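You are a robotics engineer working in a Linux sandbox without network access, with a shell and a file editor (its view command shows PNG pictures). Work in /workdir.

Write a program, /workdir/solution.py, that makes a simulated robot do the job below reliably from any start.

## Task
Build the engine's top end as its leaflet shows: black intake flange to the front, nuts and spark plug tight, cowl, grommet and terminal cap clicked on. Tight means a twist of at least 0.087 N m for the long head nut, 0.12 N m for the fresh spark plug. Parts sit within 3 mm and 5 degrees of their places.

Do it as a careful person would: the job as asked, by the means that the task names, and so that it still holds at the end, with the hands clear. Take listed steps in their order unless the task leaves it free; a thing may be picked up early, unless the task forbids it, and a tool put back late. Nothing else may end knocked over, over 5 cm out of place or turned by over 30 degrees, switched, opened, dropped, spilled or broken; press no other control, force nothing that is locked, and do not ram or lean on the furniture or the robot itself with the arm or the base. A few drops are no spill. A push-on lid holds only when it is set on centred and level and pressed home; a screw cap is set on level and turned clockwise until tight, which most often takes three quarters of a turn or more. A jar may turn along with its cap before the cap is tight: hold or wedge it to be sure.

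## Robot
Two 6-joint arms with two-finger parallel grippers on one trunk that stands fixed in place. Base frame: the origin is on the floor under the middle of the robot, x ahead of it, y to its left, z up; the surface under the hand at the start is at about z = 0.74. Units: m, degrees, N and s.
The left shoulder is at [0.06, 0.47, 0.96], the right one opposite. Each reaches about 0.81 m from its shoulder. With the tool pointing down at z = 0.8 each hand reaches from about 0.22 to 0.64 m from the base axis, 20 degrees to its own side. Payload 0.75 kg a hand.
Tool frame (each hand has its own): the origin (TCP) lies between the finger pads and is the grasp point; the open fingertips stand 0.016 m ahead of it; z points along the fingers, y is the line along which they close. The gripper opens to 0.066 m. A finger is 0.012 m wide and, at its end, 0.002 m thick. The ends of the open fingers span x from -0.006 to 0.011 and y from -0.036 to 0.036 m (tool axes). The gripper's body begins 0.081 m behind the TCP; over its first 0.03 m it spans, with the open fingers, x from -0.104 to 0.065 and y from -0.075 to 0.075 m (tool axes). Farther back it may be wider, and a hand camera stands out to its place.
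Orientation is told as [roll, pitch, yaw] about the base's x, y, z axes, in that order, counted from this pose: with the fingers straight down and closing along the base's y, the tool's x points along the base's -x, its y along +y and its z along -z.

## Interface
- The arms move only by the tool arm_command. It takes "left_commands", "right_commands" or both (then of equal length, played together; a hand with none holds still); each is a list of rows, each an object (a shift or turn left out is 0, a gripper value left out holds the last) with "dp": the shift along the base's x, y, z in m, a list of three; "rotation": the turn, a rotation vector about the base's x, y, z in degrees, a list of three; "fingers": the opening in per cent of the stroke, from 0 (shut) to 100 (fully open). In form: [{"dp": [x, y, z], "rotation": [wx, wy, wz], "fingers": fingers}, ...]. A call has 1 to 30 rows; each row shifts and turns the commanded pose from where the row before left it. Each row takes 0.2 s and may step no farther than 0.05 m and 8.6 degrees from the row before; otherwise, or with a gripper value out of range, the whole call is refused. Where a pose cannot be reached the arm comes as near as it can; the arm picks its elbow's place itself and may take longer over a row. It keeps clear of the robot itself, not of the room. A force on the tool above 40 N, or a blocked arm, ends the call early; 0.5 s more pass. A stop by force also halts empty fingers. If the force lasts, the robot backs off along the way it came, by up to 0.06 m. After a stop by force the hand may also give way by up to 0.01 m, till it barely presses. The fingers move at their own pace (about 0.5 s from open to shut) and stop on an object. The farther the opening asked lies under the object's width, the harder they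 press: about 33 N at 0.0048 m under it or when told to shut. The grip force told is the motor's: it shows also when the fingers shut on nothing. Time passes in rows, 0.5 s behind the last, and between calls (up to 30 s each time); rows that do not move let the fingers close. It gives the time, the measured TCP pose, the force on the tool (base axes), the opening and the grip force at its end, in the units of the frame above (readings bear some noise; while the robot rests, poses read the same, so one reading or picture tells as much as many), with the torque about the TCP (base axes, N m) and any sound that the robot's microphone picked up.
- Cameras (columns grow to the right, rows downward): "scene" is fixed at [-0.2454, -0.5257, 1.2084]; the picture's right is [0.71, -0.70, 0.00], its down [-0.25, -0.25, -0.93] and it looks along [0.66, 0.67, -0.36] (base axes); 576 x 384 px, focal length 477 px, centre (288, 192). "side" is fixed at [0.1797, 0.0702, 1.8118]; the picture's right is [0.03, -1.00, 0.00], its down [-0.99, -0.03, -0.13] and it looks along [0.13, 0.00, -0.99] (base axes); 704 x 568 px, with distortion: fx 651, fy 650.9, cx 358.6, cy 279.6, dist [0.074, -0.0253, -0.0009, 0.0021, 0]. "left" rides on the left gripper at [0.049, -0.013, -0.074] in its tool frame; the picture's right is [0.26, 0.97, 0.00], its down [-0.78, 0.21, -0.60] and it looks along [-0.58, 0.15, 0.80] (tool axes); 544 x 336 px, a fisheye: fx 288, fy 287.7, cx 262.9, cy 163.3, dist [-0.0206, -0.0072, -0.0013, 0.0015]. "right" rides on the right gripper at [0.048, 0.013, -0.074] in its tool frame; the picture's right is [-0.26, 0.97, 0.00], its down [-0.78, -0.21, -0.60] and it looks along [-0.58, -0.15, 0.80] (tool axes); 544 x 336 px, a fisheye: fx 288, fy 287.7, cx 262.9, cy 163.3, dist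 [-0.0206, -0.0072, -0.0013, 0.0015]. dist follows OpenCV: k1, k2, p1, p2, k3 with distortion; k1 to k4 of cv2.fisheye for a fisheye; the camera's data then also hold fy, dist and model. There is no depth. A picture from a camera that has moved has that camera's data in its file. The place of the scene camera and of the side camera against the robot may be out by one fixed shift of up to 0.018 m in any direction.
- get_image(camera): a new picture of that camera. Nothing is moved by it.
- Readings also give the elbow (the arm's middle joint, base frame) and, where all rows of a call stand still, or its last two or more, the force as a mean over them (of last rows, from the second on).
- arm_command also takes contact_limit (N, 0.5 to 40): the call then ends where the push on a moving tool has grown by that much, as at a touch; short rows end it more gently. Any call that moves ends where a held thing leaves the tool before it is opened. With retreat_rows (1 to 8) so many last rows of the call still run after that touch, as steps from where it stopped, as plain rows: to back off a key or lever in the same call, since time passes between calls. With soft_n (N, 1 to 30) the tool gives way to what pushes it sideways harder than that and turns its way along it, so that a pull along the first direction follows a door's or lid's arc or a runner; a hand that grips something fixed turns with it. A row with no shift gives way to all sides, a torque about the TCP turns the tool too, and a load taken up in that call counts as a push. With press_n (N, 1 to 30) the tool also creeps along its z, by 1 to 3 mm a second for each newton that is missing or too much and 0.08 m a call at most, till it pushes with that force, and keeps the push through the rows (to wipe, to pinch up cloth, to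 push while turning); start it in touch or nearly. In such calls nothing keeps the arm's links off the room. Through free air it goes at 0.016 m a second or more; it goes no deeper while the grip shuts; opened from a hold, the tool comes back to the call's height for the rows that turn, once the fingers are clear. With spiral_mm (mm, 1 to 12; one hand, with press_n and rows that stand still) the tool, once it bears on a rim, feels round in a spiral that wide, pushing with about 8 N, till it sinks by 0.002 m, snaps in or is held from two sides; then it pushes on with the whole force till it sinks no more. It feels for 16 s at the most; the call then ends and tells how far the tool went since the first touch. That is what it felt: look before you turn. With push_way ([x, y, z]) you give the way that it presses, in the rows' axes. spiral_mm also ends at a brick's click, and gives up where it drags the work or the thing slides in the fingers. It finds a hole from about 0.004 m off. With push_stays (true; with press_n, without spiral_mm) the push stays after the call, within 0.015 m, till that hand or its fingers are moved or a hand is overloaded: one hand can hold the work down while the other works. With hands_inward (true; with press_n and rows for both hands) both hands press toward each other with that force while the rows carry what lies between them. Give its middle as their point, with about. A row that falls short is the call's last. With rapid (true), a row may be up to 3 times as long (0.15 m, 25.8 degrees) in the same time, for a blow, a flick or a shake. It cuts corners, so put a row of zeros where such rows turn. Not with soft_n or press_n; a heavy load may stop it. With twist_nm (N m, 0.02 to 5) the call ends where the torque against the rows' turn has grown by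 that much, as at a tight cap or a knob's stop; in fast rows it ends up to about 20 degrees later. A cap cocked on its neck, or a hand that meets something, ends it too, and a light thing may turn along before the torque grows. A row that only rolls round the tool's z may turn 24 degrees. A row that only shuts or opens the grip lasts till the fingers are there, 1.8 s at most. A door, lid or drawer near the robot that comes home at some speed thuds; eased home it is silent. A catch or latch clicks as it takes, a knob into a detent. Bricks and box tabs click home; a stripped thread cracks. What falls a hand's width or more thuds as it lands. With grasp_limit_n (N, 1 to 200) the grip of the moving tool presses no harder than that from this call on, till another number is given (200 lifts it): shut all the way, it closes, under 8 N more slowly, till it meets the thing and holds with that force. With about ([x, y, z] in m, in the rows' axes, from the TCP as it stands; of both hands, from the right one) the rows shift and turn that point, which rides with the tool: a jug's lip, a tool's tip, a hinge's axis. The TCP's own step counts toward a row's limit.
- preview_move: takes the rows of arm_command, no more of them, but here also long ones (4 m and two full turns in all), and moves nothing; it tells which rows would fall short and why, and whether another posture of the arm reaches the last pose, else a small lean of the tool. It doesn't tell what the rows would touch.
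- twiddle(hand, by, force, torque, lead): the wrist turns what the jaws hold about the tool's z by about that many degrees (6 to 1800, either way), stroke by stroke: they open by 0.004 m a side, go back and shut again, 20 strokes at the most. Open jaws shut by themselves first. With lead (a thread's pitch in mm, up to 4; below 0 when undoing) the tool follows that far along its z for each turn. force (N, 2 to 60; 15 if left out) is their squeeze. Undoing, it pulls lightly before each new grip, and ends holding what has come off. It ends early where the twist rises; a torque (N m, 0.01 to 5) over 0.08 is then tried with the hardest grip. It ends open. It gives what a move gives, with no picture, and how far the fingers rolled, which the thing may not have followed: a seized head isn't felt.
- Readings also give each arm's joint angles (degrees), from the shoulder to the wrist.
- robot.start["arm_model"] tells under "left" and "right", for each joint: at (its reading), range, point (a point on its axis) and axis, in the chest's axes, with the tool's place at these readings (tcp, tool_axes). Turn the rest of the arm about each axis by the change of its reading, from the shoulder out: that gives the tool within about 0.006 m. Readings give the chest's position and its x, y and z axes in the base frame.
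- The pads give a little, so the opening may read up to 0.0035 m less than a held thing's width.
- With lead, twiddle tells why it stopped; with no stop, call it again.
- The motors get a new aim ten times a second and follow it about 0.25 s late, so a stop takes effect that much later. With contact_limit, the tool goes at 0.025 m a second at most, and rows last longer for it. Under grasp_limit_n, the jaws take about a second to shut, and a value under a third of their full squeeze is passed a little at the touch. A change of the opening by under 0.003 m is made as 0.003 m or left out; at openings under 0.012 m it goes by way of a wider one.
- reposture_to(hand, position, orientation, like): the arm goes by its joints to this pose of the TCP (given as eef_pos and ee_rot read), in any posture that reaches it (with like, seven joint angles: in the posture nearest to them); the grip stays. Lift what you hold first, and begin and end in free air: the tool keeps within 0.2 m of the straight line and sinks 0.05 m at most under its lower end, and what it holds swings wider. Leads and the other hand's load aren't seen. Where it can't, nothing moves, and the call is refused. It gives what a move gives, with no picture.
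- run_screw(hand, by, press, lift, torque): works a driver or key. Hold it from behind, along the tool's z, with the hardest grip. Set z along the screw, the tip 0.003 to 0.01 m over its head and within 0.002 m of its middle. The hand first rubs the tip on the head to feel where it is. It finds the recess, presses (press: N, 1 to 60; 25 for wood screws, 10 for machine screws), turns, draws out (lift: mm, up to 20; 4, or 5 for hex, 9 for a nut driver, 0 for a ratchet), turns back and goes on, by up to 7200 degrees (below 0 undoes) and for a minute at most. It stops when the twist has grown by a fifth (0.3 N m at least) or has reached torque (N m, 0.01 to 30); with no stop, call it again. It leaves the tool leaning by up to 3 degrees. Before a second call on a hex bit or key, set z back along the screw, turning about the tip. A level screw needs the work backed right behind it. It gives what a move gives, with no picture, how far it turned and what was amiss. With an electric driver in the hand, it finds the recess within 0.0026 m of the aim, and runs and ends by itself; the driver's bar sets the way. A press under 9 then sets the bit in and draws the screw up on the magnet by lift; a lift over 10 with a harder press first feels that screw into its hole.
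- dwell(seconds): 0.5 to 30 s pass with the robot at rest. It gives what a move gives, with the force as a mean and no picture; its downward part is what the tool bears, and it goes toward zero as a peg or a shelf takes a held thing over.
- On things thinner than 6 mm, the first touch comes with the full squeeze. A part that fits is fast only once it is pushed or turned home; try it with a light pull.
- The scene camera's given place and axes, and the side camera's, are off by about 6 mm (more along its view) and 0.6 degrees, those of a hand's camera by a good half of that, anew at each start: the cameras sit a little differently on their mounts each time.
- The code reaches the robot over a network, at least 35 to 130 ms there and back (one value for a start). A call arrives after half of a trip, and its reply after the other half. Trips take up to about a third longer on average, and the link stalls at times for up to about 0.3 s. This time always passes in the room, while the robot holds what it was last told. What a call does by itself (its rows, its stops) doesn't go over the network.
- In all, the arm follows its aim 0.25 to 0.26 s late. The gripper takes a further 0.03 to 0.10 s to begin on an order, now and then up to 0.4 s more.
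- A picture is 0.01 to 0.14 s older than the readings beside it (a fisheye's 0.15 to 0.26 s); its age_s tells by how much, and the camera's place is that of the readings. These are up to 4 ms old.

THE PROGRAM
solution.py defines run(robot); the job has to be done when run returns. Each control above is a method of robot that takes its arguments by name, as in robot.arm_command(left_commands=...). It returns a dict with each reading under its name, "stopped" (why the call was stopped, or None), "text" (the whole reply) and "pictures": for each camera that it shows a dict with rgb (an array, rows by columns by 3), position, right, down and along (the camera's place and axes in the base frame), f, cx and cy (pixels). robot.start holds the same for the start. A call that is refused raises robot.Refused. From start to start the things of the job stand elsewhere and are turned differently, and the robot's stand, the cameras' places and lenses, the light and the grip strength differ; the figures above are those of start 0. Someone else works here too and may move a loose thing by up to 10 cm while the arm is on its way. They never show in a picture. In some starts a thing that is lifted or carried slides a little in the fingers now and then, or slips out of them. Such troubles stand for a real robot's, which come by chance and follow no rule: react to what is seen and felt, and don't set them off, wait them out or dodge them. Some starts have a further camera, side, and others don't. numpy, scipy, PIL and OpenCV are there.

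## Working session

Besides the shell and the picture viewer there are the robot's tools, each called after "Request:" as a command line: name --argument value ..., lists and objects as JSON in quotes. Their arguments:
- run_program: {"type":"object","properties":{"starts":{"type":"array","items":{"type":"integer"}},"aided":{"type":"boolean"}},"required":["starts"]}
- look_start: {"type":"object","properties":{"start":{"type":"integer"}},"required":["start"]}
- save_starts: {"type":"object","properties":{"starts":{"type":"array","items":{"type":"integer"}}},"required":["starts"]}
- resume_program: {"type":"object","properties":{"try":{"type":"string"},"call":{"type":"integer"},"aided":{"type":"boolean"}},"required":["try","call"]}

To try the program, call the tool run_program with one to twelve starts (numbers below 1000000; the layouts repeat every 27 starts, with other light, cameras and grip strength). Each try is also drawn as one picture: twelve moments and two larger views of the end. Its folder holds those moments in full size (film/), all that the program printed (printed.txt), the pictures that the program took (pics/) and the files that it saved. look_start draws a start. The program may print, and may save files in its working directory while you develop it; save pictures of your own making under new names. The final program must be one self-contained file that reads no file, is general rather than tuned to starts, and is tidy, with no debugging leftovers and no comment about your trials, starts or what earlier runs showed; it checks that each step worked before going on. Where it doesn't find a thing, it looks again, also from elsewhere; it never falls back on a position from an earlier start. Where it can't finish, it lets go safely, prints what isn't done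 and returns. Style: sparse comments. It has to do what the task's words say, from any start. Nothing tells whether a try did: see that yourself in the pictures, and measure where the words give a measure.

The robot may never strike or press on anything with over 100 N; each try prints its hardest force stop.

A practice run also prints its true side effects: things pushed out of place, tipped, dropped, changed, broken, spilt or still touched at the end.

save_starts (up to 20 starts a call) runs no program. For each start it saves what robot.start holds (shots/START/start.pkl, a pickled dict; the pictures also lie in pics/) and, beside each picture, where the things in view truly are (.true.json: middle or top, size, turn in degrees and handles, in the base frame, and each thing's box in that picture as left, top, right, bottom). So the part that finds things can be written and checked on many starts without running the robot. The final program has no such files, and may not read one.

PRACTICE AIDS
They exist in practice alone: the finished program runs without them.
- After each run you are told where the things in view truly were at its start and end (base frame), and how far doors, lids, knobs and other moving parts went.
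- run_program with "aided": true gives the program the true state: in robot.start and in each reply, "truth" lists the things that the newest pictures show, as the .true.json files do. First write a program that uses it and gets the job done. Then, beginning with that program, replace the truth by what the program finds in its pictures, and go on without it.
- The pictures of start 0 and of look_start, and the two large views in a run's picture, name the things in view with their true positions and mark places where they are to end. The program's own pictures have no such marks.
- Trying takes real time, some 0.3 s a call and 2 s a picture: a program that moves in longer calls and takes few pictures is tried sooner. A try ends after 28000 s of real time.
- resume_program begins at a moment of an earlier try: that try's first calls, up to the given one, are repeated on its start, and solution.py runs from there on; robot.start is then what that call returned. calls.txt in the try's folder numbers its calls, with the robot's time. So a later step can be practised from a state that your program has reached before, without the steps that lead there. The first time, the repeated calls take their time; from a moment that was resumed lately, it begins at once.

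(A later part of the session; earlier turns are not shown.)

```bash
cd /workdir; cat w/xm.py w/devhook.py w/x5.py w/build.sh w/lg.sh w/sh.py w/dev.py
```

```text
def plan(b, part, target, rise):
    kind = part.kind
    ghost = Part(kind, target)
    here = b.relief(), b.relief([part])
    there = Relief(b.bodies([part]) + [ghost], b.floor()), b.relief([part] + b.stack()[1:])
    best = None
    for arm in b.rig.arms:
        c0, t0 = b.effort(arm, kind, part.pose, 40, *here)
        c1, t1 = b.effort(arm, kind, target, rise, *there)
        cost = c0 + c1 + kind.costs; i = cost.argmin()
        log('plan', arm.side, i, cost[i], c0[i], c1[i], kind.costs[i], 'tilt', lean(kind.tools[i] @ DOWN))
        if best is None or cost[i] < best[0]:
            best = cost[i], arm, kind.twins[t0[i]] @ kind.tools[i], kind.widths[i], target @ kind.twins[t1[i]] @ inverse(kind.twins[t0[i]])
    return best[1:]

def probes(part):
    r = min(part.kind.radius, 28)
    return carry(part.local, [(r, 0, 0), (0, r, 0), (-r, 0, 0), (0, -r, 0)])

def at(goal, z):
    return shift(z=z - min(goal[2, 3], carry(goal, [0, 0, 1])[2] + 1e3)) @ goal

def find(b, name):
    return [p for p in b.parts if p.kind is KINDS[name] and not p.mounted]

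def fetch(b, part, target, entry):
    arm, grasp, width, goal = plan(b, part, target, entry + 20 - target[2, 3])
    b.park(b.rig.other(arm))
    before = part.pose
    views, support = b.examine(arm, part); log('examine', support, offset(part.pose, before)); shot(views, [part], part)
    b.pick(arm, part, grasp, width, views)
    return arm, goal

def bring(b, arm, goal, entry):
    part = arm.held; up = lambda z: shift(z=z - carry(goal, part.shape.corners)[:, 2].min()) @ goal
    watcher = b.watch(arm, part, [up(entry + 10), goal])
    travel(arm, arm.calibration.joints(up(entry + 16) @ inverse(part.local)), b.relief())
    log('sup', b.measure(arm, watcher, spread(3, 2), reach=4), offset(part.pose, goal))
    arm.steer(up(entry + 7) @ inverse(part.local))
    log('sup', b.measure(arm, watcher, spread(1, 1)), offset(part.pose, goal))
    return watcher, up

def state(arm, goal):
    return offset(arm.held.pose, goal), 'F', arm.reading('force'), 'gap %.1f' % arm.gap

def inhand(arm, tag):
    part, own = arm.held, arm.look(); part.parent = own.hand; before = part.local
    sup, H = refine([(own, part)], {part: (before, spread(3, 2))}, [], (9, 7, 5, 4, 3, 2, 1.5, 1.5)); shot([own], [part], part)
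    part.parent = arm; log('inhand', tag, '%.2f' % share(sup), offset(part.local, before), 'gap %.1f' % arm.gap, arm.reading('grip_force'))

def foot(part):
    return carry(part.pose, [[0, 0, 0], [0, 0, part.kind.height]])[:, 2].min()

def thread(b, arm, watcher, goal, entry, depth=4.5):
    part = arm.held; base = carry(goal, [[0, 0, 0], [0, 0, part.kind.height]])[:, 2].min(); up = lambda z: shift(z=z - base) @ goal
    for k in range(8):
        d = 0.3 * np.sqrt(k) * np.array([np.cos(2.4 * k), np.sin(2.4 * k)])
        arm.home_in(shift(*d) @ up(entry + 2.2) @ inverse(part.local), probes(part), 0.5, 1.2, tries=8); e0 = offset(part.pose, up(entry))
        arm.steer(shift(z=entry - depth - foot(part)) @ arm.hand, step=10); e1 = offset(part.pose, up(entry))
        sup = b.measure(arm, watcher, spread(3, 1), reach=2)
        log('TRY', e0, e1, offset(part.pose, up(entry)), arm.reading('force'))
        if foot(part) < entry - 1.5: return True
        arm.steer(up(entry + 4) @ inverse(part.local), step=10)

def check(b, arm, watcher, part, goal, name, rise):
    arm.steer(shift(z=rise) @ arm.hand); arm.fingers(WIDE)
    part.local, part.mounted = goal, True
    views = [arm.look(), watcher.look()]
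    log('check', b.fit(part, views, spread(1, 1)), offset(part.pose, goal), [t for t in true_of(name) if t[0][2] > 80]); shot(views, b.stack(), part)

def about(c, a):
    return shift(c[0], c[1]) @ turn('z', a) @ shift(-c[0], -c[1])

def fetch_with(b, arm, part, tilt, way=0):
    kind = part.kind; i = [k for k in range(len(kind.tools)) if abs(np.degrees(np.arctan2(np.hypot(*kind.tools[k][:2, 2]), -kind.tools[k][2, 2])) * np.sign(kind.tools[k][0, 2] + 1e-9) - tilt) < 1][way]
    c, t = b.effort(arm, kind, part.pose, 40, b.relief(), b.relief([part])); log('cost', c[i])
    b.park(b.rig.other(arm)); before = part.pose
    views, support = b.examine(arm, part); log('examine', support, offset(part.pose, before)); shot(views, [part], part)
    c, t = b.effort(arm, kind, part.pose, 40, b.relief(), b.relief([part])); log('cost', c[i])
    b.pick(arm, part, kind.twins[t[i]] @ kind.tools[i], kind.widths[i], views)
    part.local = part.local @ kind.twins[t[i]]

def swing(arm, c, tool, a0, a1, z0, z1, **options):
    n = int(abs(a1 - a0) / 7) + 1
    T = np.array([shift(c[0], c[1], z) @ turn('z', a) @ tool for a, z in zip(np.linspace(a0, a1, n + 1)[1:], np.linspace(z0, z1, n + 1)[1:])])
    Q = arm.joints(T)
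    assert joint_margin(Q).min() > -3, joint_margin(Q)
    return arm.follow(Q, **options)

def nearest_true(name, c):
    t = true_of(name); return min(t, key=lambda t: norm(t[0][:2] - c)) if t else None

def stroke(arm, c, tool, a1, z, dz, opening, squeeze, span=60):
    arm.send([arm.command], gap=opening)
    swing(arm, c, tool, a1, a1 + span, z, z)
    arm.resync(arm.joints(shift(*c, z) @ turn('z', a1 + span) @ tool))
    arm.send([arm.command], gap=0, grasp_limit_n=squeeze); g = [arm.gap]; m = []
    for a, e in ((a1 + span, a1 + 30), (a1 + 30, a1)):
        swing(arm, c, tool, a, e, z, z - dz / 2); z -= dz / 2; g.append(arm.gap); m.append(arm.reading('torque')[2])
    return np.array(g), np.array(m)

def fetch2(b, name, target, entry):
    part = find(b, name)[0]
    for k in range(3):
        arm, grasp, width, goal = plan(b, part, target, entry + 20 - target[2, 3])
        b.park(b.rig.other(arm))
        views, support = b.examine(arm, part); log('examine', support); shot(views, [part], part)
        travel(arm, arm.calibration.joints(shift(z=45) @ part.pose @ grasp), b.relief()); arm.look()
        t = true_of(name); log(t, part.middle)
        if t and norm(t[0][0][:2] - part.middle[:2]) < 5: break
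        b.vantage(arm, part.middle, 280, 80, 0); t = true_of(name)[0]
        part.local = shift(*t[0]) @ turn('z', t[1] + 90) @ shift(z=-part.kind.height / 2)
    b.pick(arm, part, grasp, width, views); inhand(arm, 'up')
    return arm, part, goal

PUSH = []
def push(b, arm, watcher, goal, steps, name):
    part = arm.held; T = shift(z=foot(part) - goal[2, 3]) @ goal @ inverse(part.local)
    for d in steps:
        ok = arm.follow([arm.joints(shift(z=-d) @ T)])
        PUSH.append((arm.side, arm.command, arm.q, arm.reading('force'), arm.reading('torque')))
        log('push', d, offset(part.pose, goal), arm.reading('force'), arm.reading('torque'), arm.gap)
        if arm.reading('force')[2] > 29 or not ok: break
    pickle.dump(PUSH, open('push.pkl', 'wb'))
    b.measure(arm, watcher, spread(3, 2), reach=3); log('pushed', offset(part.pose, goal), foot(part), true_of(name))
    arm.follow([arm.joints(shift(z=foot(part) - goal[2, 3]) @ goal @ inverse(part.local))])
    log('relaxed', offset(part.pose, goal), arm.reading('force'))

GIVE = np.array([0.3, 0.28, 0.45, 1.3, 1.2, 1.5])
def shove(arm, point, force):
    q = arm.q; here = carry(arm.hand, point)
    J = (carry(arm.drift @ arm.calibration.hand(q + 0.01 * np.eye(6)), [point])[:, 0] - here) / np.radians(0.01) / 1000
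    return arm.send([arm.command + GIVE * (J @ force)])

def press(arm, point, top=33):
    for k in range(14):
        F = arm.reading('force')
        if F[2] > top: break
        ok = shove(arm, point, np.r_[0.4 * F[:2], -4.0])
        log('press', carry(arm.hand, point), arm.reading('force'), arm.reading('torque'), arm.gap)
        if not ok or 'snap' in arm.rig.reply['text'] or 'click' in arm.rig.reply['text']: log('HEARD')
        if not ok: break


# ================================================================ DEV
import pickle, time, sys, os, traceback
np.set_printoptions(precision=2, suppress=True, linewidth=200)
DEV = dict(calls=0, n=0, views=[], t0=time.time())
_call, _look = Rig.call, Arm.look
LOG = open('log.txt', 'w')
def log(*a): print('[%d|%d]' % (DEV['calls'], DEV['n']), *a, flush=True, file=LOG)
def call(self, name, **k):
    r = _call(self, name, **k); DEV['calls'] += 1
    if name != 'get_image' and (r.get('stopped') or 'short' in r.get('text', '')):
        log('STOP', name, r.get('stopped'), [l[:300] for l in r['text'].split('\n') if 'short' in l or 'note' in l.lower()])
    if name == 'get_image': DEV['pic'] = list(r['pictures'].values())[0]; DEV['truth'] = r.get('truth')
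    return r
def look(self):
    v = _look(self); v.n = DEV['n']
    p = {k: x for k, x in DEV['pic'].items() if k != 'rgb'}
    cv2.imwrite('v%04d.png' % v.n, v.rgb[:, :, ::-1])
    extra = DEV['snap']() if 'snap' in DEV else {}
    pickle.dump(dict(pic=p, side=self.side, q=v.q, hand=v.hand.local, mount=self.mount, gap=v.gap, truth=DEV['truth'], call=DEV['calls'],
                     other=self.rig.other(self).hand, other_gap=self.rig.other(self).gap, **extra), open('v%04d.pkl' % v.n, 'wb'))
    DEV['n'] += 1
    return v
Rig.call, Arm.look = call, look

LAY={0:(0,0),1:(0,0),3:(0,0),21:(0,0),5:(0,-50),6:(0,-50),23:(0,-50),15:(0,50),26:(0,50),11:(0,100),8:(50,0),10:(50,0),12:(50,0),13:(50,0),19:(50,0),25:(50,0),4:(50,-50),16:(50,-50),18:(50,-50),22:(50,-50),9:(50,-100),24:(50,100),20:(100,0),2:(100,-50),7:(100,-100),14:(100,50),17:(150,0)}
START = int(os.getcwd().split('start')[-1].split('_')[0])
ORIGIN = np.array([440 + LAY[START % 27][0], 30 + LAY[START % 27][1], 740.])
def shots():
    sys.path.insert(0, '/workdir/w'); c = os.getcwd(); os.chdir('/workdir'); import tr; T = tr.truth(START % 27); os.chdir(c)
    return [(t['name'], np.array(t['centre']) * 1e3 - ORIGIN, t['yaw'], t.get('tilt', 0), np.array(t['size']) * 1e3) for t in T]

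KINDS = dict(base=BASE_GASKET, barrel=BARREL, copper=COPPER_GASKET, head=HEAD, washer=WASHER, nut=NUT, plug=PLUG, cowl=COWL, grommet=GROMMET, cap=CAP)
def truth_parts():
    out = []
    for n, p, y, t, s in shots():
        k = KINDS[n.split()[0] if 'gasket' in n else n.split()[-1]]
        T = shift(*p) @ turn('z', y + 90) @ turn('y', t if t < 60 else 0) @ shift(x=3 * (k is BARREL), z=-k.height / 2)
        if t >= 60: T = shift(*p) @ turn('z', y) @ turn('y', 90) @ turn('z', 30) @ shift(z=-k.height / 2)
        out.append(Part(k, T))
    return out
def save(bench, tag):
    S = dict(calls=DEV['calls'], arms=[dict(shoulder=a.calibration.shoulder, values=a.calibration.values, sights=a.calibration.sights, mount=a.mount, command=a.command, bias=a.bias, drift=a.drift) for a in bench.rig.arms],
             parts=[(p.kind.name, p.local, p.mounted, p.parent and p.parent.side) for p in bench.parts])
    pickle.dump(S, open('%s.state' % tag, 'wb')); log('SAVED', tag); print('saved', tag, DEV['calls'])
def load(robot, run, tag):
    S = pickle.load(open('/workdir/runs/%03d_start%d/%s.state' % (run, START, tag), 'rb')); rig = Rig.__new__(Rig)
    rig.robot, rig.reply, rig.still = robot, dict(robot.start), False; rig.arms = []
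    for side, c in zip(('left', 'right'), S['arms']):
        a = Arm.__new__(Arm); a.rig, a.side, a.shoulder = rig, side, shift(60, 470 if side == 'left' else -470, 960)
        a.calibration = Calibration(c['shoulder']); a.calibration.values = c['values']; a.calibration.sights = c['sights']
        a.mount, a.command, a.bias, a.drift, a.held = c['mount'], c['command'], c['bias'], c['drift'], None; rig.arms.append(a)
    rig.left, rig.right = rig.arms; DEV['calls'] = S['calls']; b = Bench(rig)
    for n, T, m, h in S['parts']:
        p = Part([k for k in KINDS.values() if k.name == n][0], T); p.mounted = m; b.parts.append(p)
        if h: p.parent = getattr(rig, h); p.parent.held = p
    dev_fixtures(b); return b
def dev_fixtures(b):
    b.fixtures = [Frame(shift(-155, -225), RACK), Frame(shift(-25, -150), BLOCK), Frame(shift(-135, 225), RAILS)]
def dev_floor(self):
    floor = np.full(Relief.SIZE, -.5, np.float32); x = np.arange(Relief.SIZE[0]) + Relief.CORNER[0]
    floor += np.clip(2.3 * (x - 150), 0, 270)[:, None]; floor[x < 176 - ORIGIN[0]] = 98; floor[:, 890:] = np.maximum(floor[:, 890:], 45); return floor
if not hasattr(Bench, 'floor'): Bench.floor = dev_floor
def shot(views, bodies, part, tag='o'):
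    ims = []
    for v in views:
        c = v.project(part.middle); R = int((part.kind.radius * 1.25 + part.kind.height * .3 + 16) * 288 / norm(part.middle - v.eye)); s = 200 / R
        A = np.array([[-s, 0, 200 + s * c[0]], [0, -s, 200 + s * c[1]]]); a = cv2.warpAffine(np.ascontiguousarray(v.rgb[:, :, ::-1]), A, (400, 400), flags=cv2.INTER_CUBIC); a = ((a / 255.) ** .75 * 255).astype(np.uint8)
        for b in bodies:
            e = v.outline(b, bodies)
            if len(e):
                P, uv, n, _ = v.across(b.pose, e); d, t = v.find_edges(uv, n, 1.5)
                for p, k in zip(uv, (t > .15) & (abs(d) < .8)): cv2.circle(a, tuple(int(x) for x in (A @ np.r_[p, 1]) * 16), 14, ((0, 255, 0) if b is part else (255, 200, 0)) if k else (255, 0, 255), -1, cv2.LINE_AA, 4)
        cv2.putText(a, str(v.n), (4, 16), 0, .55, (0, 255, 255), 2); cv2.imwrite('%s%04d.jpg' % (tag, v.n), a)
def true_of(name):
    return [(np.round(np.array(t['centre']) * 1e3 - ORIGIN), t['yaw'], t.get('tilt')) for t in DEV['truth'] or [] if name in t['name']]
_call2 = Rig.call
def call2(self, name, **k):
    r = _call2(self, name, **k)
    if r.get('sound') or 'sound' in r.get('text', '').lower() or 'heard' in r.get('text', '').lower(): log('SOUND', {k: v for k, v in r.items() if 'sound' in k}, [l for l in r['text'].split('\n') if 'sound' in l.lower() or 'heard' in l.lower()])
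    return r
Rig.call = call2
def run(robot):
    rig=Rig(robot); b=Bench(rig); b.parts=truth_parts(); dev_fixtures(b)
    for arm in rig.arms:
        s=1 if arm.side=='left' else -1; arm.reset(joints_for(inverse(arm.shoulder)@tool_pose((330,s*370,1040),-s*20,3)))
    for arm in rig.arms:
        log(fit_fingers(arm),find_engine(arm,b.engine),calibrate(arm,b.engine),arm.calibration.values)
        s=1 if arm.side=='left' else -1; R=b.relief(); n=DEV['n']
        for i,xx in enumerate((-160,-30,100)):
            for j,yy in enumerate(((80,210,340) if s>0 else (-40,-150,-260))[::(-1)**i]):
                v=b.vantage(arm,np.array([xx,yy,0.]),280,85,30*(-1)**(i+j),R)
                if v and len(v.outline(b.engine))>120:
                    sup,H=fit_view(v,[b.engine],reach=8)
                    if sup>.6: arm.calibration.learn(v.q,v.hand.local,H)
        log('survey',n,DEV['n'],arm.calibration.values); b.park(arm)
    save(b,'survey'); log('time',time.time()-DEV['t0'])
#!/bin/bash
# build.sh [exp file]: dev build; without an argument the final program
cd /workdir; cat w/src/[a-y]_*.py > solution.py
if [ -n "$1" ]; then cat w/devhook.py "$@" >> solution.py; fi
python -c "import ast;ast.parse(open('solution.py').read())"
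#!/bin/bash
# lg.sh [run] [start]: log of a run, squeezed
cd /workdir; if [ -n "$1" ]; then d=$(ls -d runs/$(printf %03d $1)_start${2:-*} | head -1); else d=$(ls -dt runs/* | head -1); fi; echo $d
sed -E 's/\.0\]/]/g; s/([0-9]\.[0-9]{2})[0-9]+/\1/g; s/ +/ /g; s/\[ /[/g; s/ \]/]/g; s/np.float64//g' $d/log.txt | cut -c1-240
import sys,glob,cv2
sys.path.insert(0,'/workdir/w')
from mont import mont
# sh.py run start [cols scale] [indices]
run,start=int(sys.argv[1]),sys.argv[2]; cols=int(sys.argv[3]) if len(sys.argv)>3 else 4; sc=float(sys.argv[4]) if len(sys.argv)>4 else .8
d='/workdir/runs/%03d_start%s/'%(run,start); fs=[]
for a in sys.argv[5:]:
    k='v' if a[0]=='v' else 'o'; a=a.lstrip('vo'); r=a.split('-')
    for i in range(int(r[0]),int(r[-1])+1): fs+=glob.glob(d+'%s%04d.%s'%(k,i,'jpg' if k=='o' else 'png'))
fs=fs or sorted(glob.glob(d+'o*.jpg'))
ims=[cv2.imread(f)[::-1,::-1].copy() if f.endswith('png') else cv2.imread(f) for f in fs]
mont(ims,cols,'/workdir/w/m.png',sc,[f[-8:-4] if f.endswith('png') else '' for f in fs]); print(len(fs))
import glob,pickle,sys,os,time
sys.path.insert(0,'/workdir/w')
for f in sorted(glob.glob('/workdir/w/src/[a-y]_*.py')): exec(compile(open(f).read(),f,'exec'))
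from mont import mont
np.set_printoptions(precision=2,suppress=True,linewidth=200)
def rpy_pose(p,rpy):
    T=np.eye(4); T[:3,:3]=Rotation.from_euler('xyz',rpy,degrees=True).as_matrix(); T=T@DOWN; T[:3,3]=np.array(p)*1e3; return T
def cam_pose(p):
    T=np.eye(4); T[:3,:3]=Rotation.from_matrix(np.c_[p['right'],p['down'],p['along']]).as_matrix(); T[:3,3]=np.array(p['position'])*1e3; return T
def old(run,i,start='*'):
    f=sorted(glob.glob('/workdir/runs/%03d_start%s/%02d_*.pkl'%(run,start,i)))[0]; r=pickle.load(open(f,'rb')); h=list(r['pictures'])[0]; p=r['pictures'][h]
    T=rpy_pose(r[h+'_eef_pos'],r[h+'_ee_rot']); v=View(p,T,inverse(T)@cam_pose(p),r[h+'_finger_gap']*1e3); v.r=r; v.h=h; v.read=T; v.p=p; v.name='%d_%d'%(run,i); return v
def drawv(v,bodies,size=500,blockers=(),pad=15,gamma=1.,box=None,dots=True):
    U=[];C=[]
    for b in bodies:
        e=v.outline(b,list(bodies)+list(blockers))
        if len(e):
            P,uv,n,_=v.across(b.pose,e); d,t=v.find_edges(uv,n,1.5); U.append(uv); C.append((t>.15)&(abs(d)<.8))
    if not U: U=[np.array([[0,0],[543,335.]])]; C=[np.zeros(2,bool)]
    uv=np.concatenate(U); ok=np.concatenate(C); c=uv if box is None else v.project(box)
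    x0,y0=np.clip(c.min(0)-pad,0,[500,290]).astype(int); x1,y1=np.clip(c.max(0)+pad,[x0+20,y0+20],[544,336]).astype(int)
    s=size/max(x1-x0,y1-y0); a=v.rgb[y0:y1,x0:x1,::-1]
    if gamma!=1: a=((a/255.)**gamma*255).astype(np.uint8)
    a=cv2.resize(a,None,fx=s,fy=s,interpolation=cv2.INTER_CUBIC)
    if dots:
      for p,k in zip(uv,ok): cv2.circle(a,tuple(int(x) for x in ((p-[x0,y0]+.5)*s-.5)*16),18,(0,255,0) if k else (255,0,255),-1,cv2.LINE_AA,4)
    return np.ascontiguousarray(a[::-1,::-1])
def fitshape(make,par,names,pairs,free,reaches=(4,3,2,2,1.5,1.5),blockers=lambda v:(),pri=3.):
    """pairs: (view, body); make(par,view)->Shape"""
    frames=list(free); nf=len(names); p0=dict(par)
    for reach in reaches:
        N=nf+6*len(frames); H=np.zeros((N,N)); g=np.zeros(N); cache={}; res=[]
        for v,b in pairs:
            key=v.gap if getattr(make,'gap',0) else 0
            if key not in cache:
                s0=make(par,v); D=[]
                for n in names:
                    for eps in (1e-3,-1e-3):
                        s1=make({**par,n:par[n]+eps},v)
                        if s1.edges.shape==s0.edges.shape and abs(s1.edges[:,:3]-s0.edges[:,:3]).max()<.3: break
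                    D.append((s1.edges[:,:3]-s0.edges[:,:3])/eps if s1.edges.shape==s0.edges.shape else 0*s0.edges[:,:3])
                s0.edges=np.c_[s0.edges,np.arange(len(s0.edges))]; cache[key]=s0,np.array(D).reshape(nf,len(s0.edges),3)
            s0,D=cache[key]; b.shape=s0; T=b.pose
            e=s0.edges[s0.facing(carry(inverse(T),v.eye))]; e=e[v.shows(v.project(carry(T,e[:,:3])))]
            for o in [b]+list(blockers(v)):
                k=inverse(o.pose); e=e[~o.shape.hides(carry(k@T,e[:,:3]),carry(k,v.eye))]
            if len(e)<4: continue
            P,uv,n,sl=v.across(T,e); d,t=v.find_edges(uv,n,reach); J=np.zeros((len(P),N)); i=e[:,-1].astype(int)
            J[:,:nf]=((D[:,i]@T[:3,:3].T)*sl).sum(2).T
            for k,f in enumerate(frames):
                sg=(f in b.chain())-(f in v.camera.chain())
                if sg:
                    A=f.parent.pose[:3,:3] if f.parent else np.eye(3); J[:,nf+6*k:nf+6*k+6]=sg*np.c_[np.radians(np.cross(P-f.pose[:3,3],sl))@A,sl@A]
            w=t/(1+(d/(.3*reach))**2)/(.4*reach)**2; c=np.flatnonzero(abs(J).sum(0)); H[np.ix_(c,c)]+=J[:,c].T@(J[:,c]*w[:,None]); g+=J.T@(w*d); res.append(abs(d[t>.3])); v.sup=np.mean((t>.15)&(abs(d)<.8))
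        pr=np.concatenate([np.full(nf,pri**-2.)]+[np.asarray(free[f][1],float)**-2 for f in frames]); dr=np.concatenate([[par[n]-p0[n] for n in names]]+[offset(f.local,free[f][0]) for f in frames])
        x=np.linalg.solve(H+np.diag(pr),g-pr*dr)
        for i,n in enumerate(names): par[n]+=x[i]
        for k,f in enumerate(frames): f.local=nudged(f.local,x[nf+6*k:nf+6*k+6])
    C=np.linalg.inv(H+np.diag(pr))
    print(' '.join('%s=%.2f(%.2f)'%(n,par[n],C[i,i]**.5) for i,n in enumerate(names)),'| med %.3f'%np.median(np.concatenate(res)),'sup %.2f'%np.mean([v.sup for v,b in pairs if hasattr(v,'sup')]))
def nv(run,start,i):
    d='/workdir/runs/%03d_start%d/v%04d'%(run,start,i); r=pickle.load(open(d+'.pkl','rb')); p=dict(r['pic']); p['rgb']=cv2.imread(d+'.png')[:,:,::-1]
    v=View(p,r['hand'],r['mount'],r['gap']); v.r=r; v.q=r['q']; v.side=r['side']; v.n=i; return v
def crop(v,P,R,size=450,gamma=.75):
    c=v.project(np.array(P,float)); s=size/2/(R*288/norm(np.array(P)-v.eye))
    A=np.array([[-s,0,size/2+s*c[0]],[0,-s,size/2+s*c[1]]]); a=cv2.warpAffine(np.ascontiguousarray(v.rgb[:,:,::-1]),A,(size,size),flags=cv2.INTER_CUBIC)
    return ((a/255.)**gamma*255).astype(np.uint8),A
def over(v,P,R,bodies,size=450,gamma=.75):
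    a,A=crop(v,P,R,size,gamma)
    for b in bodies:
        e=v.outline(b,bodies)
        if len(e):
            _,uv,n,_=v.across(b.pose,e); d,t=v.find_edges(uv,n,1.5)
            for p,k in zip(uv,(t>.15)&(abs(d)<.8)): cv2.circle(a,tuple(int(x) for x in (A@np.r_[p,1])*16),16,(0,255,0) if k else (255,0,255),-1,cv2.LINE_AA,4)
    return a
KINDS = dict(base=BASE_GASKET, barrel=BARREL, copper=COPPER_GASKET, head=HEAD, washer=WASHER, nut=NUT, plug=PLUG, cowl=COWL, grommet=GROMMET, cap=CAP)
def st(run,start,tag):
    S=pickle.load(open('/workdir/runs/%03d_start%d/%s.state'%(run,start,tag),'rb')); out=[]
    for n,T,m,h in S['parts']:
        p=Part([k for k in KINDS.values() if k.name==n][0],T); p.mounted=m; p.side=h; out.append(p)
    return out
class Fake:
    def __init__(s): s.start={}
    def put(s,side,q,gap=66.):
        T=shift(60,470 if side=='left' else -470,960)@links(q)[2]
        s.start.update({side+'_eef_pos':T[:3,3]/1e3,side+'_ee_rot':Rotation.from_matrix((T@DOWN)[:3,:3]).as_euler('xyz',degrees=True),side+'_finger_gap':gap/1e3})
def offline(run,start,tag):
    global START,ORIGIN,log,DEV
    src=open('/workdir/w/devhook.py').read(); DEV={}; START=start; log=lambda *a:print(*a)
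    exec(src[src.index('LAY='):src.index('START =')],globals()); ORIGIN=np.array([440+LAY[start%27][0],30+LAY[start%27][1],740.])
    exec(src[src.index('def load('):src.index('def shot(')],globals())
    f=Fake(); S=pickle.load(open('/workdir/runs/%03d_start%d/%s.state'%(run,start,tag),'rb'))
    for side,c in zip(('left','right'),S['arms']): f.put(side,c['command'])
    return load(f,run,tag)
```

```bash
cd /workdir; for f in x6 x7 x8 x9 x10 x11 x12; do echo "## $f"; cat w/$f.py; done; cat w/tr.py w/mont.py
```

```text
## x6
def run(robot):
    b = load(robot, 16, 'survey'); part = find(b, 'base')[0]; target = shift(z=DECK)
    arm, goal = fetch(b, part, target, STUD_TOP)
    watcher, up = bring(b, arm, goal, STUD_TOP)
    save(b, 'over')
    log(arm.home_in(up(STUD_TOP + 3) @ inverse(part.local), probes(part), 0.45), *state(arm, goal))
    for z in (STUD_TOP - 6, 125, 100, DECK + 6):
        arm.steer(up(z) @ inverse(part.local), step=10); log(z, *state(arm, goal))
        log('sup', b.measure(arm, watcher, spread(2, 1)), *state(arm, goal))
    b.release(arm, WIDE)
    arm.steer(shift(z=STUD_TOP - DECK + 10) @ arm.hand)
    part.local, part.mounted = goal, True
    views = [arm.look(), watcher.look()]
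    log('check', b.fit(part, views, spread(2, 1)), offset(part.pose, goal), true_of('base')); shot(views, b.stack(), part)
    save(b, 'base')
## x7
def run(robot):
    b = load(robot, 18, 'barrel'); DEV['track'] = 1
    for name, z0, stops in (('copper', DECK + 49.5, (148, DECK + 49.5 + 9)), ('head', DECK + 50.5, (148, DECK + 53))):
        part = find(b, name)[0]; target = shift(z=z0)
        arm, goal = fetch(b, part, target, STUD_TOP)
        watcher, up = bring(b, arm, goal, STUD_TOP)
        save(b, 'over' + name)
        log(arm.home_in(up(STUD_TOP + 3) @ inverse(part.local), probes(part), 0.45), *state(arm, goal))
        for z in stops:
            arm.steer(up(z) @ inverse(part.local), step=10); log(z, *state(arm, goal))
            log('sup', b.measure(arm, watcher, spread(2, 1)), *state(arm, goal))
        b.release(arm, min(arm.gap + 10, WIDE))
        arm.steer(shift(z=STUD_TOP + 18 - arm.hand[2, 3] + 17) @ arm.hand)
        part.local, part.mounted = goal, True
        views = [arm.look(), watcher.look()]
        log('check', b.fit(part, views, spread(1, 1)), offset(part.pose, goal), true_of(name)); shot(views, b.stack(), part)
        save(b, name)
## x8
def run(robot):
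    b = load(robot, 24, 'head'); arm = b.rig.right; b.park(b.rig.left)
    low = lambda: carry(arm.hand, np.concatenate([s.corners for s in finger_solids(arm.gap)]))[:, 2].min()
    for P, tilt in (((-195, -240, 0), 0), ((-195, -240, 0), 30), ((60, -60, 0), 0)):
        T = tool_pose(P, heading(np.array(P) - arm.base[:3, 3]), tilt) @ shift(*-TIP); T = shift(z=4.75 * np.sin(np.radians(tilt))) @ T
        arm.fingers(22); travel(arm, arm.calibration.joints(shift(z=30) @ T), b.relief()); arm.steer(shift(z=5) @ T); log('posture', arm.q)
        for z in (3, 1.5, 0, -1.5, -3, -4.5, -6):
            q = arm.joints(shift(z=z) @ T); way = np.sign(q - arm.joints(shift(z=z + 1) @ T)); arm.send([q - arm.lag(q, way)])
            log(z, 'low %.2f' % low(), offset(arm.hand, T), arm.reading('force'))
        arm.steer(shift(z=4) @ T); log('up', low(), arm.reading('force'))
    c = arm.command.copy(); r = b.rig.call('arm_command', right_commands=[{}] * 5, press_n=3, push_way=[0, 0, -1]); log(r['text'][:420].replace('\n', '|'), low(), arm.q - c)
    b.rig.call('dwell', seconds=1); log(low(), arm.reading('force'))
    arm.command = arm.q; arm.steer(shift(z=25) @ T); log(offset(arm.hand, shift(z=25) @ T), arm.q - arm.command, list(r))
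## x9
def run(robot):
    b = load(robot, 24, 'head'); arm = b.rig.right; part = find(b, 'nut')[2]; c = STUDS[2]
    fetch_with(b, arm, part, 18); inhand(arm, 'up')
    goal = shift(*c, 148) @ turn('z', heading(c - arm.base[:2, 3]) + 35)
    watcher, up = bring(b, arm, goal, STUD_TOP); save(b, 'overnut')
    for k in range(3):
        arm.home_in(up(STUD_TOP + 2.2) @ inverse(part.local), probes(part), 0.4, 1.2, tries=10); e0 = offset(part.pose, up(STUD_TOP))
        arm.steer(shift(z=STUD_TOP - 4 - foot(part)) @ arm.hand, step=10); e1 = offset(part.pose, up(STUD_TOP))
        b.measure(arm, watcher, spread(3, 1), reach=2); log('TRY', e0, e1, offset(part.pose, up(STUD_TOP)), arm.reading('force'), true_of('nut'))
        if k < 2: arm.steer(up(STUD_TOP + 4) @ inverse(part.local)); log('up', offset(part.pose, up(STUD_TOP)), arm.reading('force'))
    T = up(foot(part) - 3) @ inverse(part.local)
    for a in (0, 35):
        arm.follow(arm.joints(np.array([about(c, -a - x) @ T for x in np.linspace(0, 35, 6)[1:]])))
        b.measure(arm, watcher, spread(3, 1), reach=2); log('turn', offset(part.pose, up(STUD_TOP)), arm.reading('force'), arm.reading('torque'), arm.gap)
    b.release(arm, 20); part.mounted = True
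    views = [arm.look(), watcher.look()]; log('check', b.fit(part, views, spread(3, 1), reach=2), offset(part.pose, up(STUD_TOP)), true_of('nut')); shot(views, b.stack(), part); save(b, 'nuton')
## x10
def run(robot):
    b = load(robot, 29, 'mid'); arm = b.rig.right; c = STUDS[2]; watcher = b.rig.left
    part = [p for p in b.parts if p.kind is NUT and p.mounted][0]
    tool = tool_pose((0, 0, 11), 0, 18) @ shift(*[0, 0, 3] - TIP)
    a1 = heading(part.pose[:2, 0]); z = foot(part)
    for k, force in enumerate((0, 12, 18, 18, 25, 25, 200, 200, 200, 200)):
        swing(arm, c, tool, a1, a1 + 60, z, z, gap=19)
        T = shift(*c, z) @ turn('z', a1 + 60) @ tool
        e0 = offset(arm.hand, T); arm.command += 0.4 * (arm.q - arm.joints(T))
        if force: arm.fingers(0, force)
        G = [arm.gap]; M = []
        for a in range(60, 0, -10):
            swing(arm, c, tool, a1 + a, a1 + a - 10, z, z); G.append(arm.gap); M.append(arm.reading('torque')[2])
        g = arm.reading('grip_force'); arm.fingers(19)
        v = watcher.look(); t = nearest_true('nut', c)
        log(force, g, np.array(G), np.array(M), t)
    save(b, 'mid')
## x11
def run(robot):
    b = load(robot, 30, 'mid'); arm = b.rig.right; c = np.zeros(2)
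    nut = [p for p in b.parts if p.kind is NUT and p.mounted][0]; nut.local = shift(-20, -20, 146.6) @ turn('z', 12)
    arm.steer(shift(z=30) @ arm.hand)
    part = find(b, 'plug')[0]
    fetch_with(b, arm, part, 24); inhand(arm, 'up')
    a0 = heading(c - arm.base[:2, 3]) + 30
    goal = shift(0, 0, 152) @ turn('z', a0)
    watcher, up = bring(b, arm, goal, 161); save(b, 'overplug')
    for k in range(3):
        arm.home_in(up(162.2) @ inverse(part.local), probes(part), 0.4, 1.2, tries=10); e0 = offset(part.pose, up(160))
        arm.steer(shift(z=160 - 5 - foot(part)) @ arm.hand, step=10); e1 = offset(part.pose, up(160))
        b.measure(arm, watcher, spread(3, 1), reach=2); log('TRY', e0, e1, offset(part.pose, up(160)), arm.reading('force'), true_of('plug'))
        if k < 2: arm.steer(up(164) @ inverse(part.local)); log('up', offset(part.pose, up(160)), arm.reading('force'))
    tool = inverse(part.local); z = foot(part)
    swing(arm, c, tool, a0, a0 - 60, z - 2, z - 2)
    b.measure(arm, watcher, spread(3, 1), reach=2); log('turn', offset(part.pose, up(160)), arm.reading('force'), arm.reading('torque'), arm.gap)
    b.release(arm, 28); part.mounted = True
    views = [arm.look(), watcher.look()]; log('check', b.fit(part, views, spread(3, 1), reach=2), offset(part.pose, up(160)), true_of('plug')); shot(views, b.stack(), part); save(b, 'plugon')
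## x12
def run(robot):
    b = load(robot, 32, 'cowl')
    try:
        arm, part, goal = fetch2(b, 'grommet', shift(z=172.6), 198)
        watcher, up = bring(b, arm, goal, 198); save(b, 'overgrommet')
        arm.steer(up(179.2 + 7) @ inverse(part.local)); b.measure(arm, watcher, spread(1, 1))
        arm.home_in(up(179.2 + 2.5) @ inverse(part.local), probes(part), 0.5, 1.2, tries=8)
        arm.steer(shift(z=179.2 - 2 - foot(part)) @ arm.hand, step=10); log('down', offset(part.pose, goal), arm.reading('force'))
        b.measure(arm, watcher, spread(3, 2), reach=2); log('down', offset(part.pose, goal), true_of('grommet'))
        tool = arm.hand
        b.release(arm, 54); part.mounted = True
        views = [arm.look(), watcher.look()]; log('check', b.fit(part, views, spread(3, 2), reach=2), offset(part.pose, goal), foot(part), true_of('grommet')); shot(views, b.stack(), part); save(b, 'grommetset')
        corner = TIP + [4.7, 0, 0]; T = shift(*part.pose[:3, 3] + [0, 0, 15] - carry(tool, corner)) @ tool
        arm.steer(shift(z=10) @ T); arm.fingers(27.5); arm.home_in(shift(z=4) @ T, corner[None], 0.7); arm.steer(shift(z=-1) @ T); log(carry(arm.hand, corner), arm.reading('force'))
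        press(arm, corner)
        views = [arm.look(), watcher.look()]; shot(views, b.stack(), part)
        arm.steer(shift(z=40) @ T); arm.fingers(WIDE)
        views = [arm.look(), watcher.look()]; log('check', b.fit(part, views, spread(3, 3), reach=4), offset(part.pose, goal), foot(part), true_of('grommet')); shot(views, b.stack(), part); save(b, 'grommet')
    except Exception:
        log(traceback.format_exc()); return
    try:
        arm, part, goal = fetch2(b, 'cap', shift(z=175), 198)
        watcher, up = bring(b, arm, goal, 198); save(b, 'overcap')
        log(thread(b, arm, watcher, goal, 198, 7))
        for k in range(8):
            arm.steer(shift(z=foot(part) - 4 - goal[2, 3]) @ goal @ inverse(part.local)); log('down', offset(part.pose, goal), arm.reading('force'))
            if arm.reading('force')[2] > 4: break
        press(arm, carry(part.local, [0, 0, 23]))
        b.measure(arm, watcher, spread(3, 3), reach=3); log('pushed', offset(part.pose, goal), foot(part), true_of('cap'))
        arm.steer(shift(z=foot(part) - goal[2, 3]) @ goal @ inverse(part.local)); log('relaxed', offset(part.pose, goal), arm.reading('force'))
        b.release(arm, 30); part.mounted = True
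        arm.steer(shift(z=30) @ arm.hand); arm.fingers(WIDE)
        views = [arm.look(), watcher.look()]; log('check', b.fit(part, views, spread(3, 1), reach=2), offset(part.pose, goal), foot(part), true_of('cap')); shot(views, b.stack(), part); save(b, 'cap')
    except Exception:
        log(traceback.format_exc()); return
import json,glob,os
def truth(i):
    T={}
    for c in ['side','scene','left','right']:
        f='shots/%d/pics/000_%s.true.json'%(i,c)
        if not os.path.exists(f): continue
        for t in json.load(open(f))['things']:
            T[(t['name'],tuple(t['centre']))]=t
    return sorted(T.values(),key=lambda t:t['name'])
import sys, cv2, numpy as np
def mont(files, cols, out, scale=1.0, labels=None):
    ims=[cv2.imread(f) if isinstance(f,str) else f for f in files]
    ims=[cv2.resize(i,None,fx=scale,fy=scale,interpolation=cv2.INTER_AREA if scale<1 else cv2.INTER_CUBIC) for i in ims]
    h=max(i.shape[0] for i in ims); w=max(i.shape[1] for i in ims)
    rows=(len(ims)+cols-1)//cols
    M=np.zeros((rows*h,cols*w,3),np.uint8)
    for k,i in enumerate(ims):
        r,c=divmod(k,cols)
        M[r*h:r*h+i.shape[0],c*w:c*w+i.shape[1]]=i
        if labels: cv2.putText(M,str(labels[k]),(c*w+4,r*h+16),cv2.FONT_HERSHEY_SIMPLEX,0.55,(0,255,255),2)
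    cv2.imwrite(out,M)
import pickle,glob
def ld(f):
    r=pickle.load(open(f,'rb')); c=list(r['pictures'])[0]
    return r,c,r['pictures'][c]
def im(f,rot=True):
    r,c,p=ld(f); a=np.ascontiguousarray(p['rgb'][:,:,::-1])
    return np.ascontiguousarray(a[::-1,::-1]) if rot and c in('left','right') else a
def show(run,idx,cols=3,scale=1.0,out='w/m.png',rot=True):
    fs=[sorted(glob.glob('runs/%03d_*/%02d_*.pkl'%(run,i))+glob.glob('runs/%03d_*/%03d_*.pkl'%(run,i)))[0] for i in idx]
    mont([im(f,rot) for f in fs],cols,out,scale,[f.split('/')[-1][:-4] for f in fs])
def crops(run,idx,box,cols=4,scale=2.0,out='w/m.png'):
    fs=[sorted(glob.glob('runs/%03d_*/%02d_*.pkl'%(run,i))+glob.glob('runs/%03d_*/%03d_*.pkl'%(run,i)))[0] for i in idx]
    ims=[]
    for f in fs:
        a=im(f); x0,y0,x1,y1=box
        if ld(f)[1]=='right': x0,x1=x0-40,x1-40
        ims.append(a[y0:y1,x0:x1])
    mont(ims,cols,out,scale,[f.split('/')[-1][:-4] for f in fs])
```

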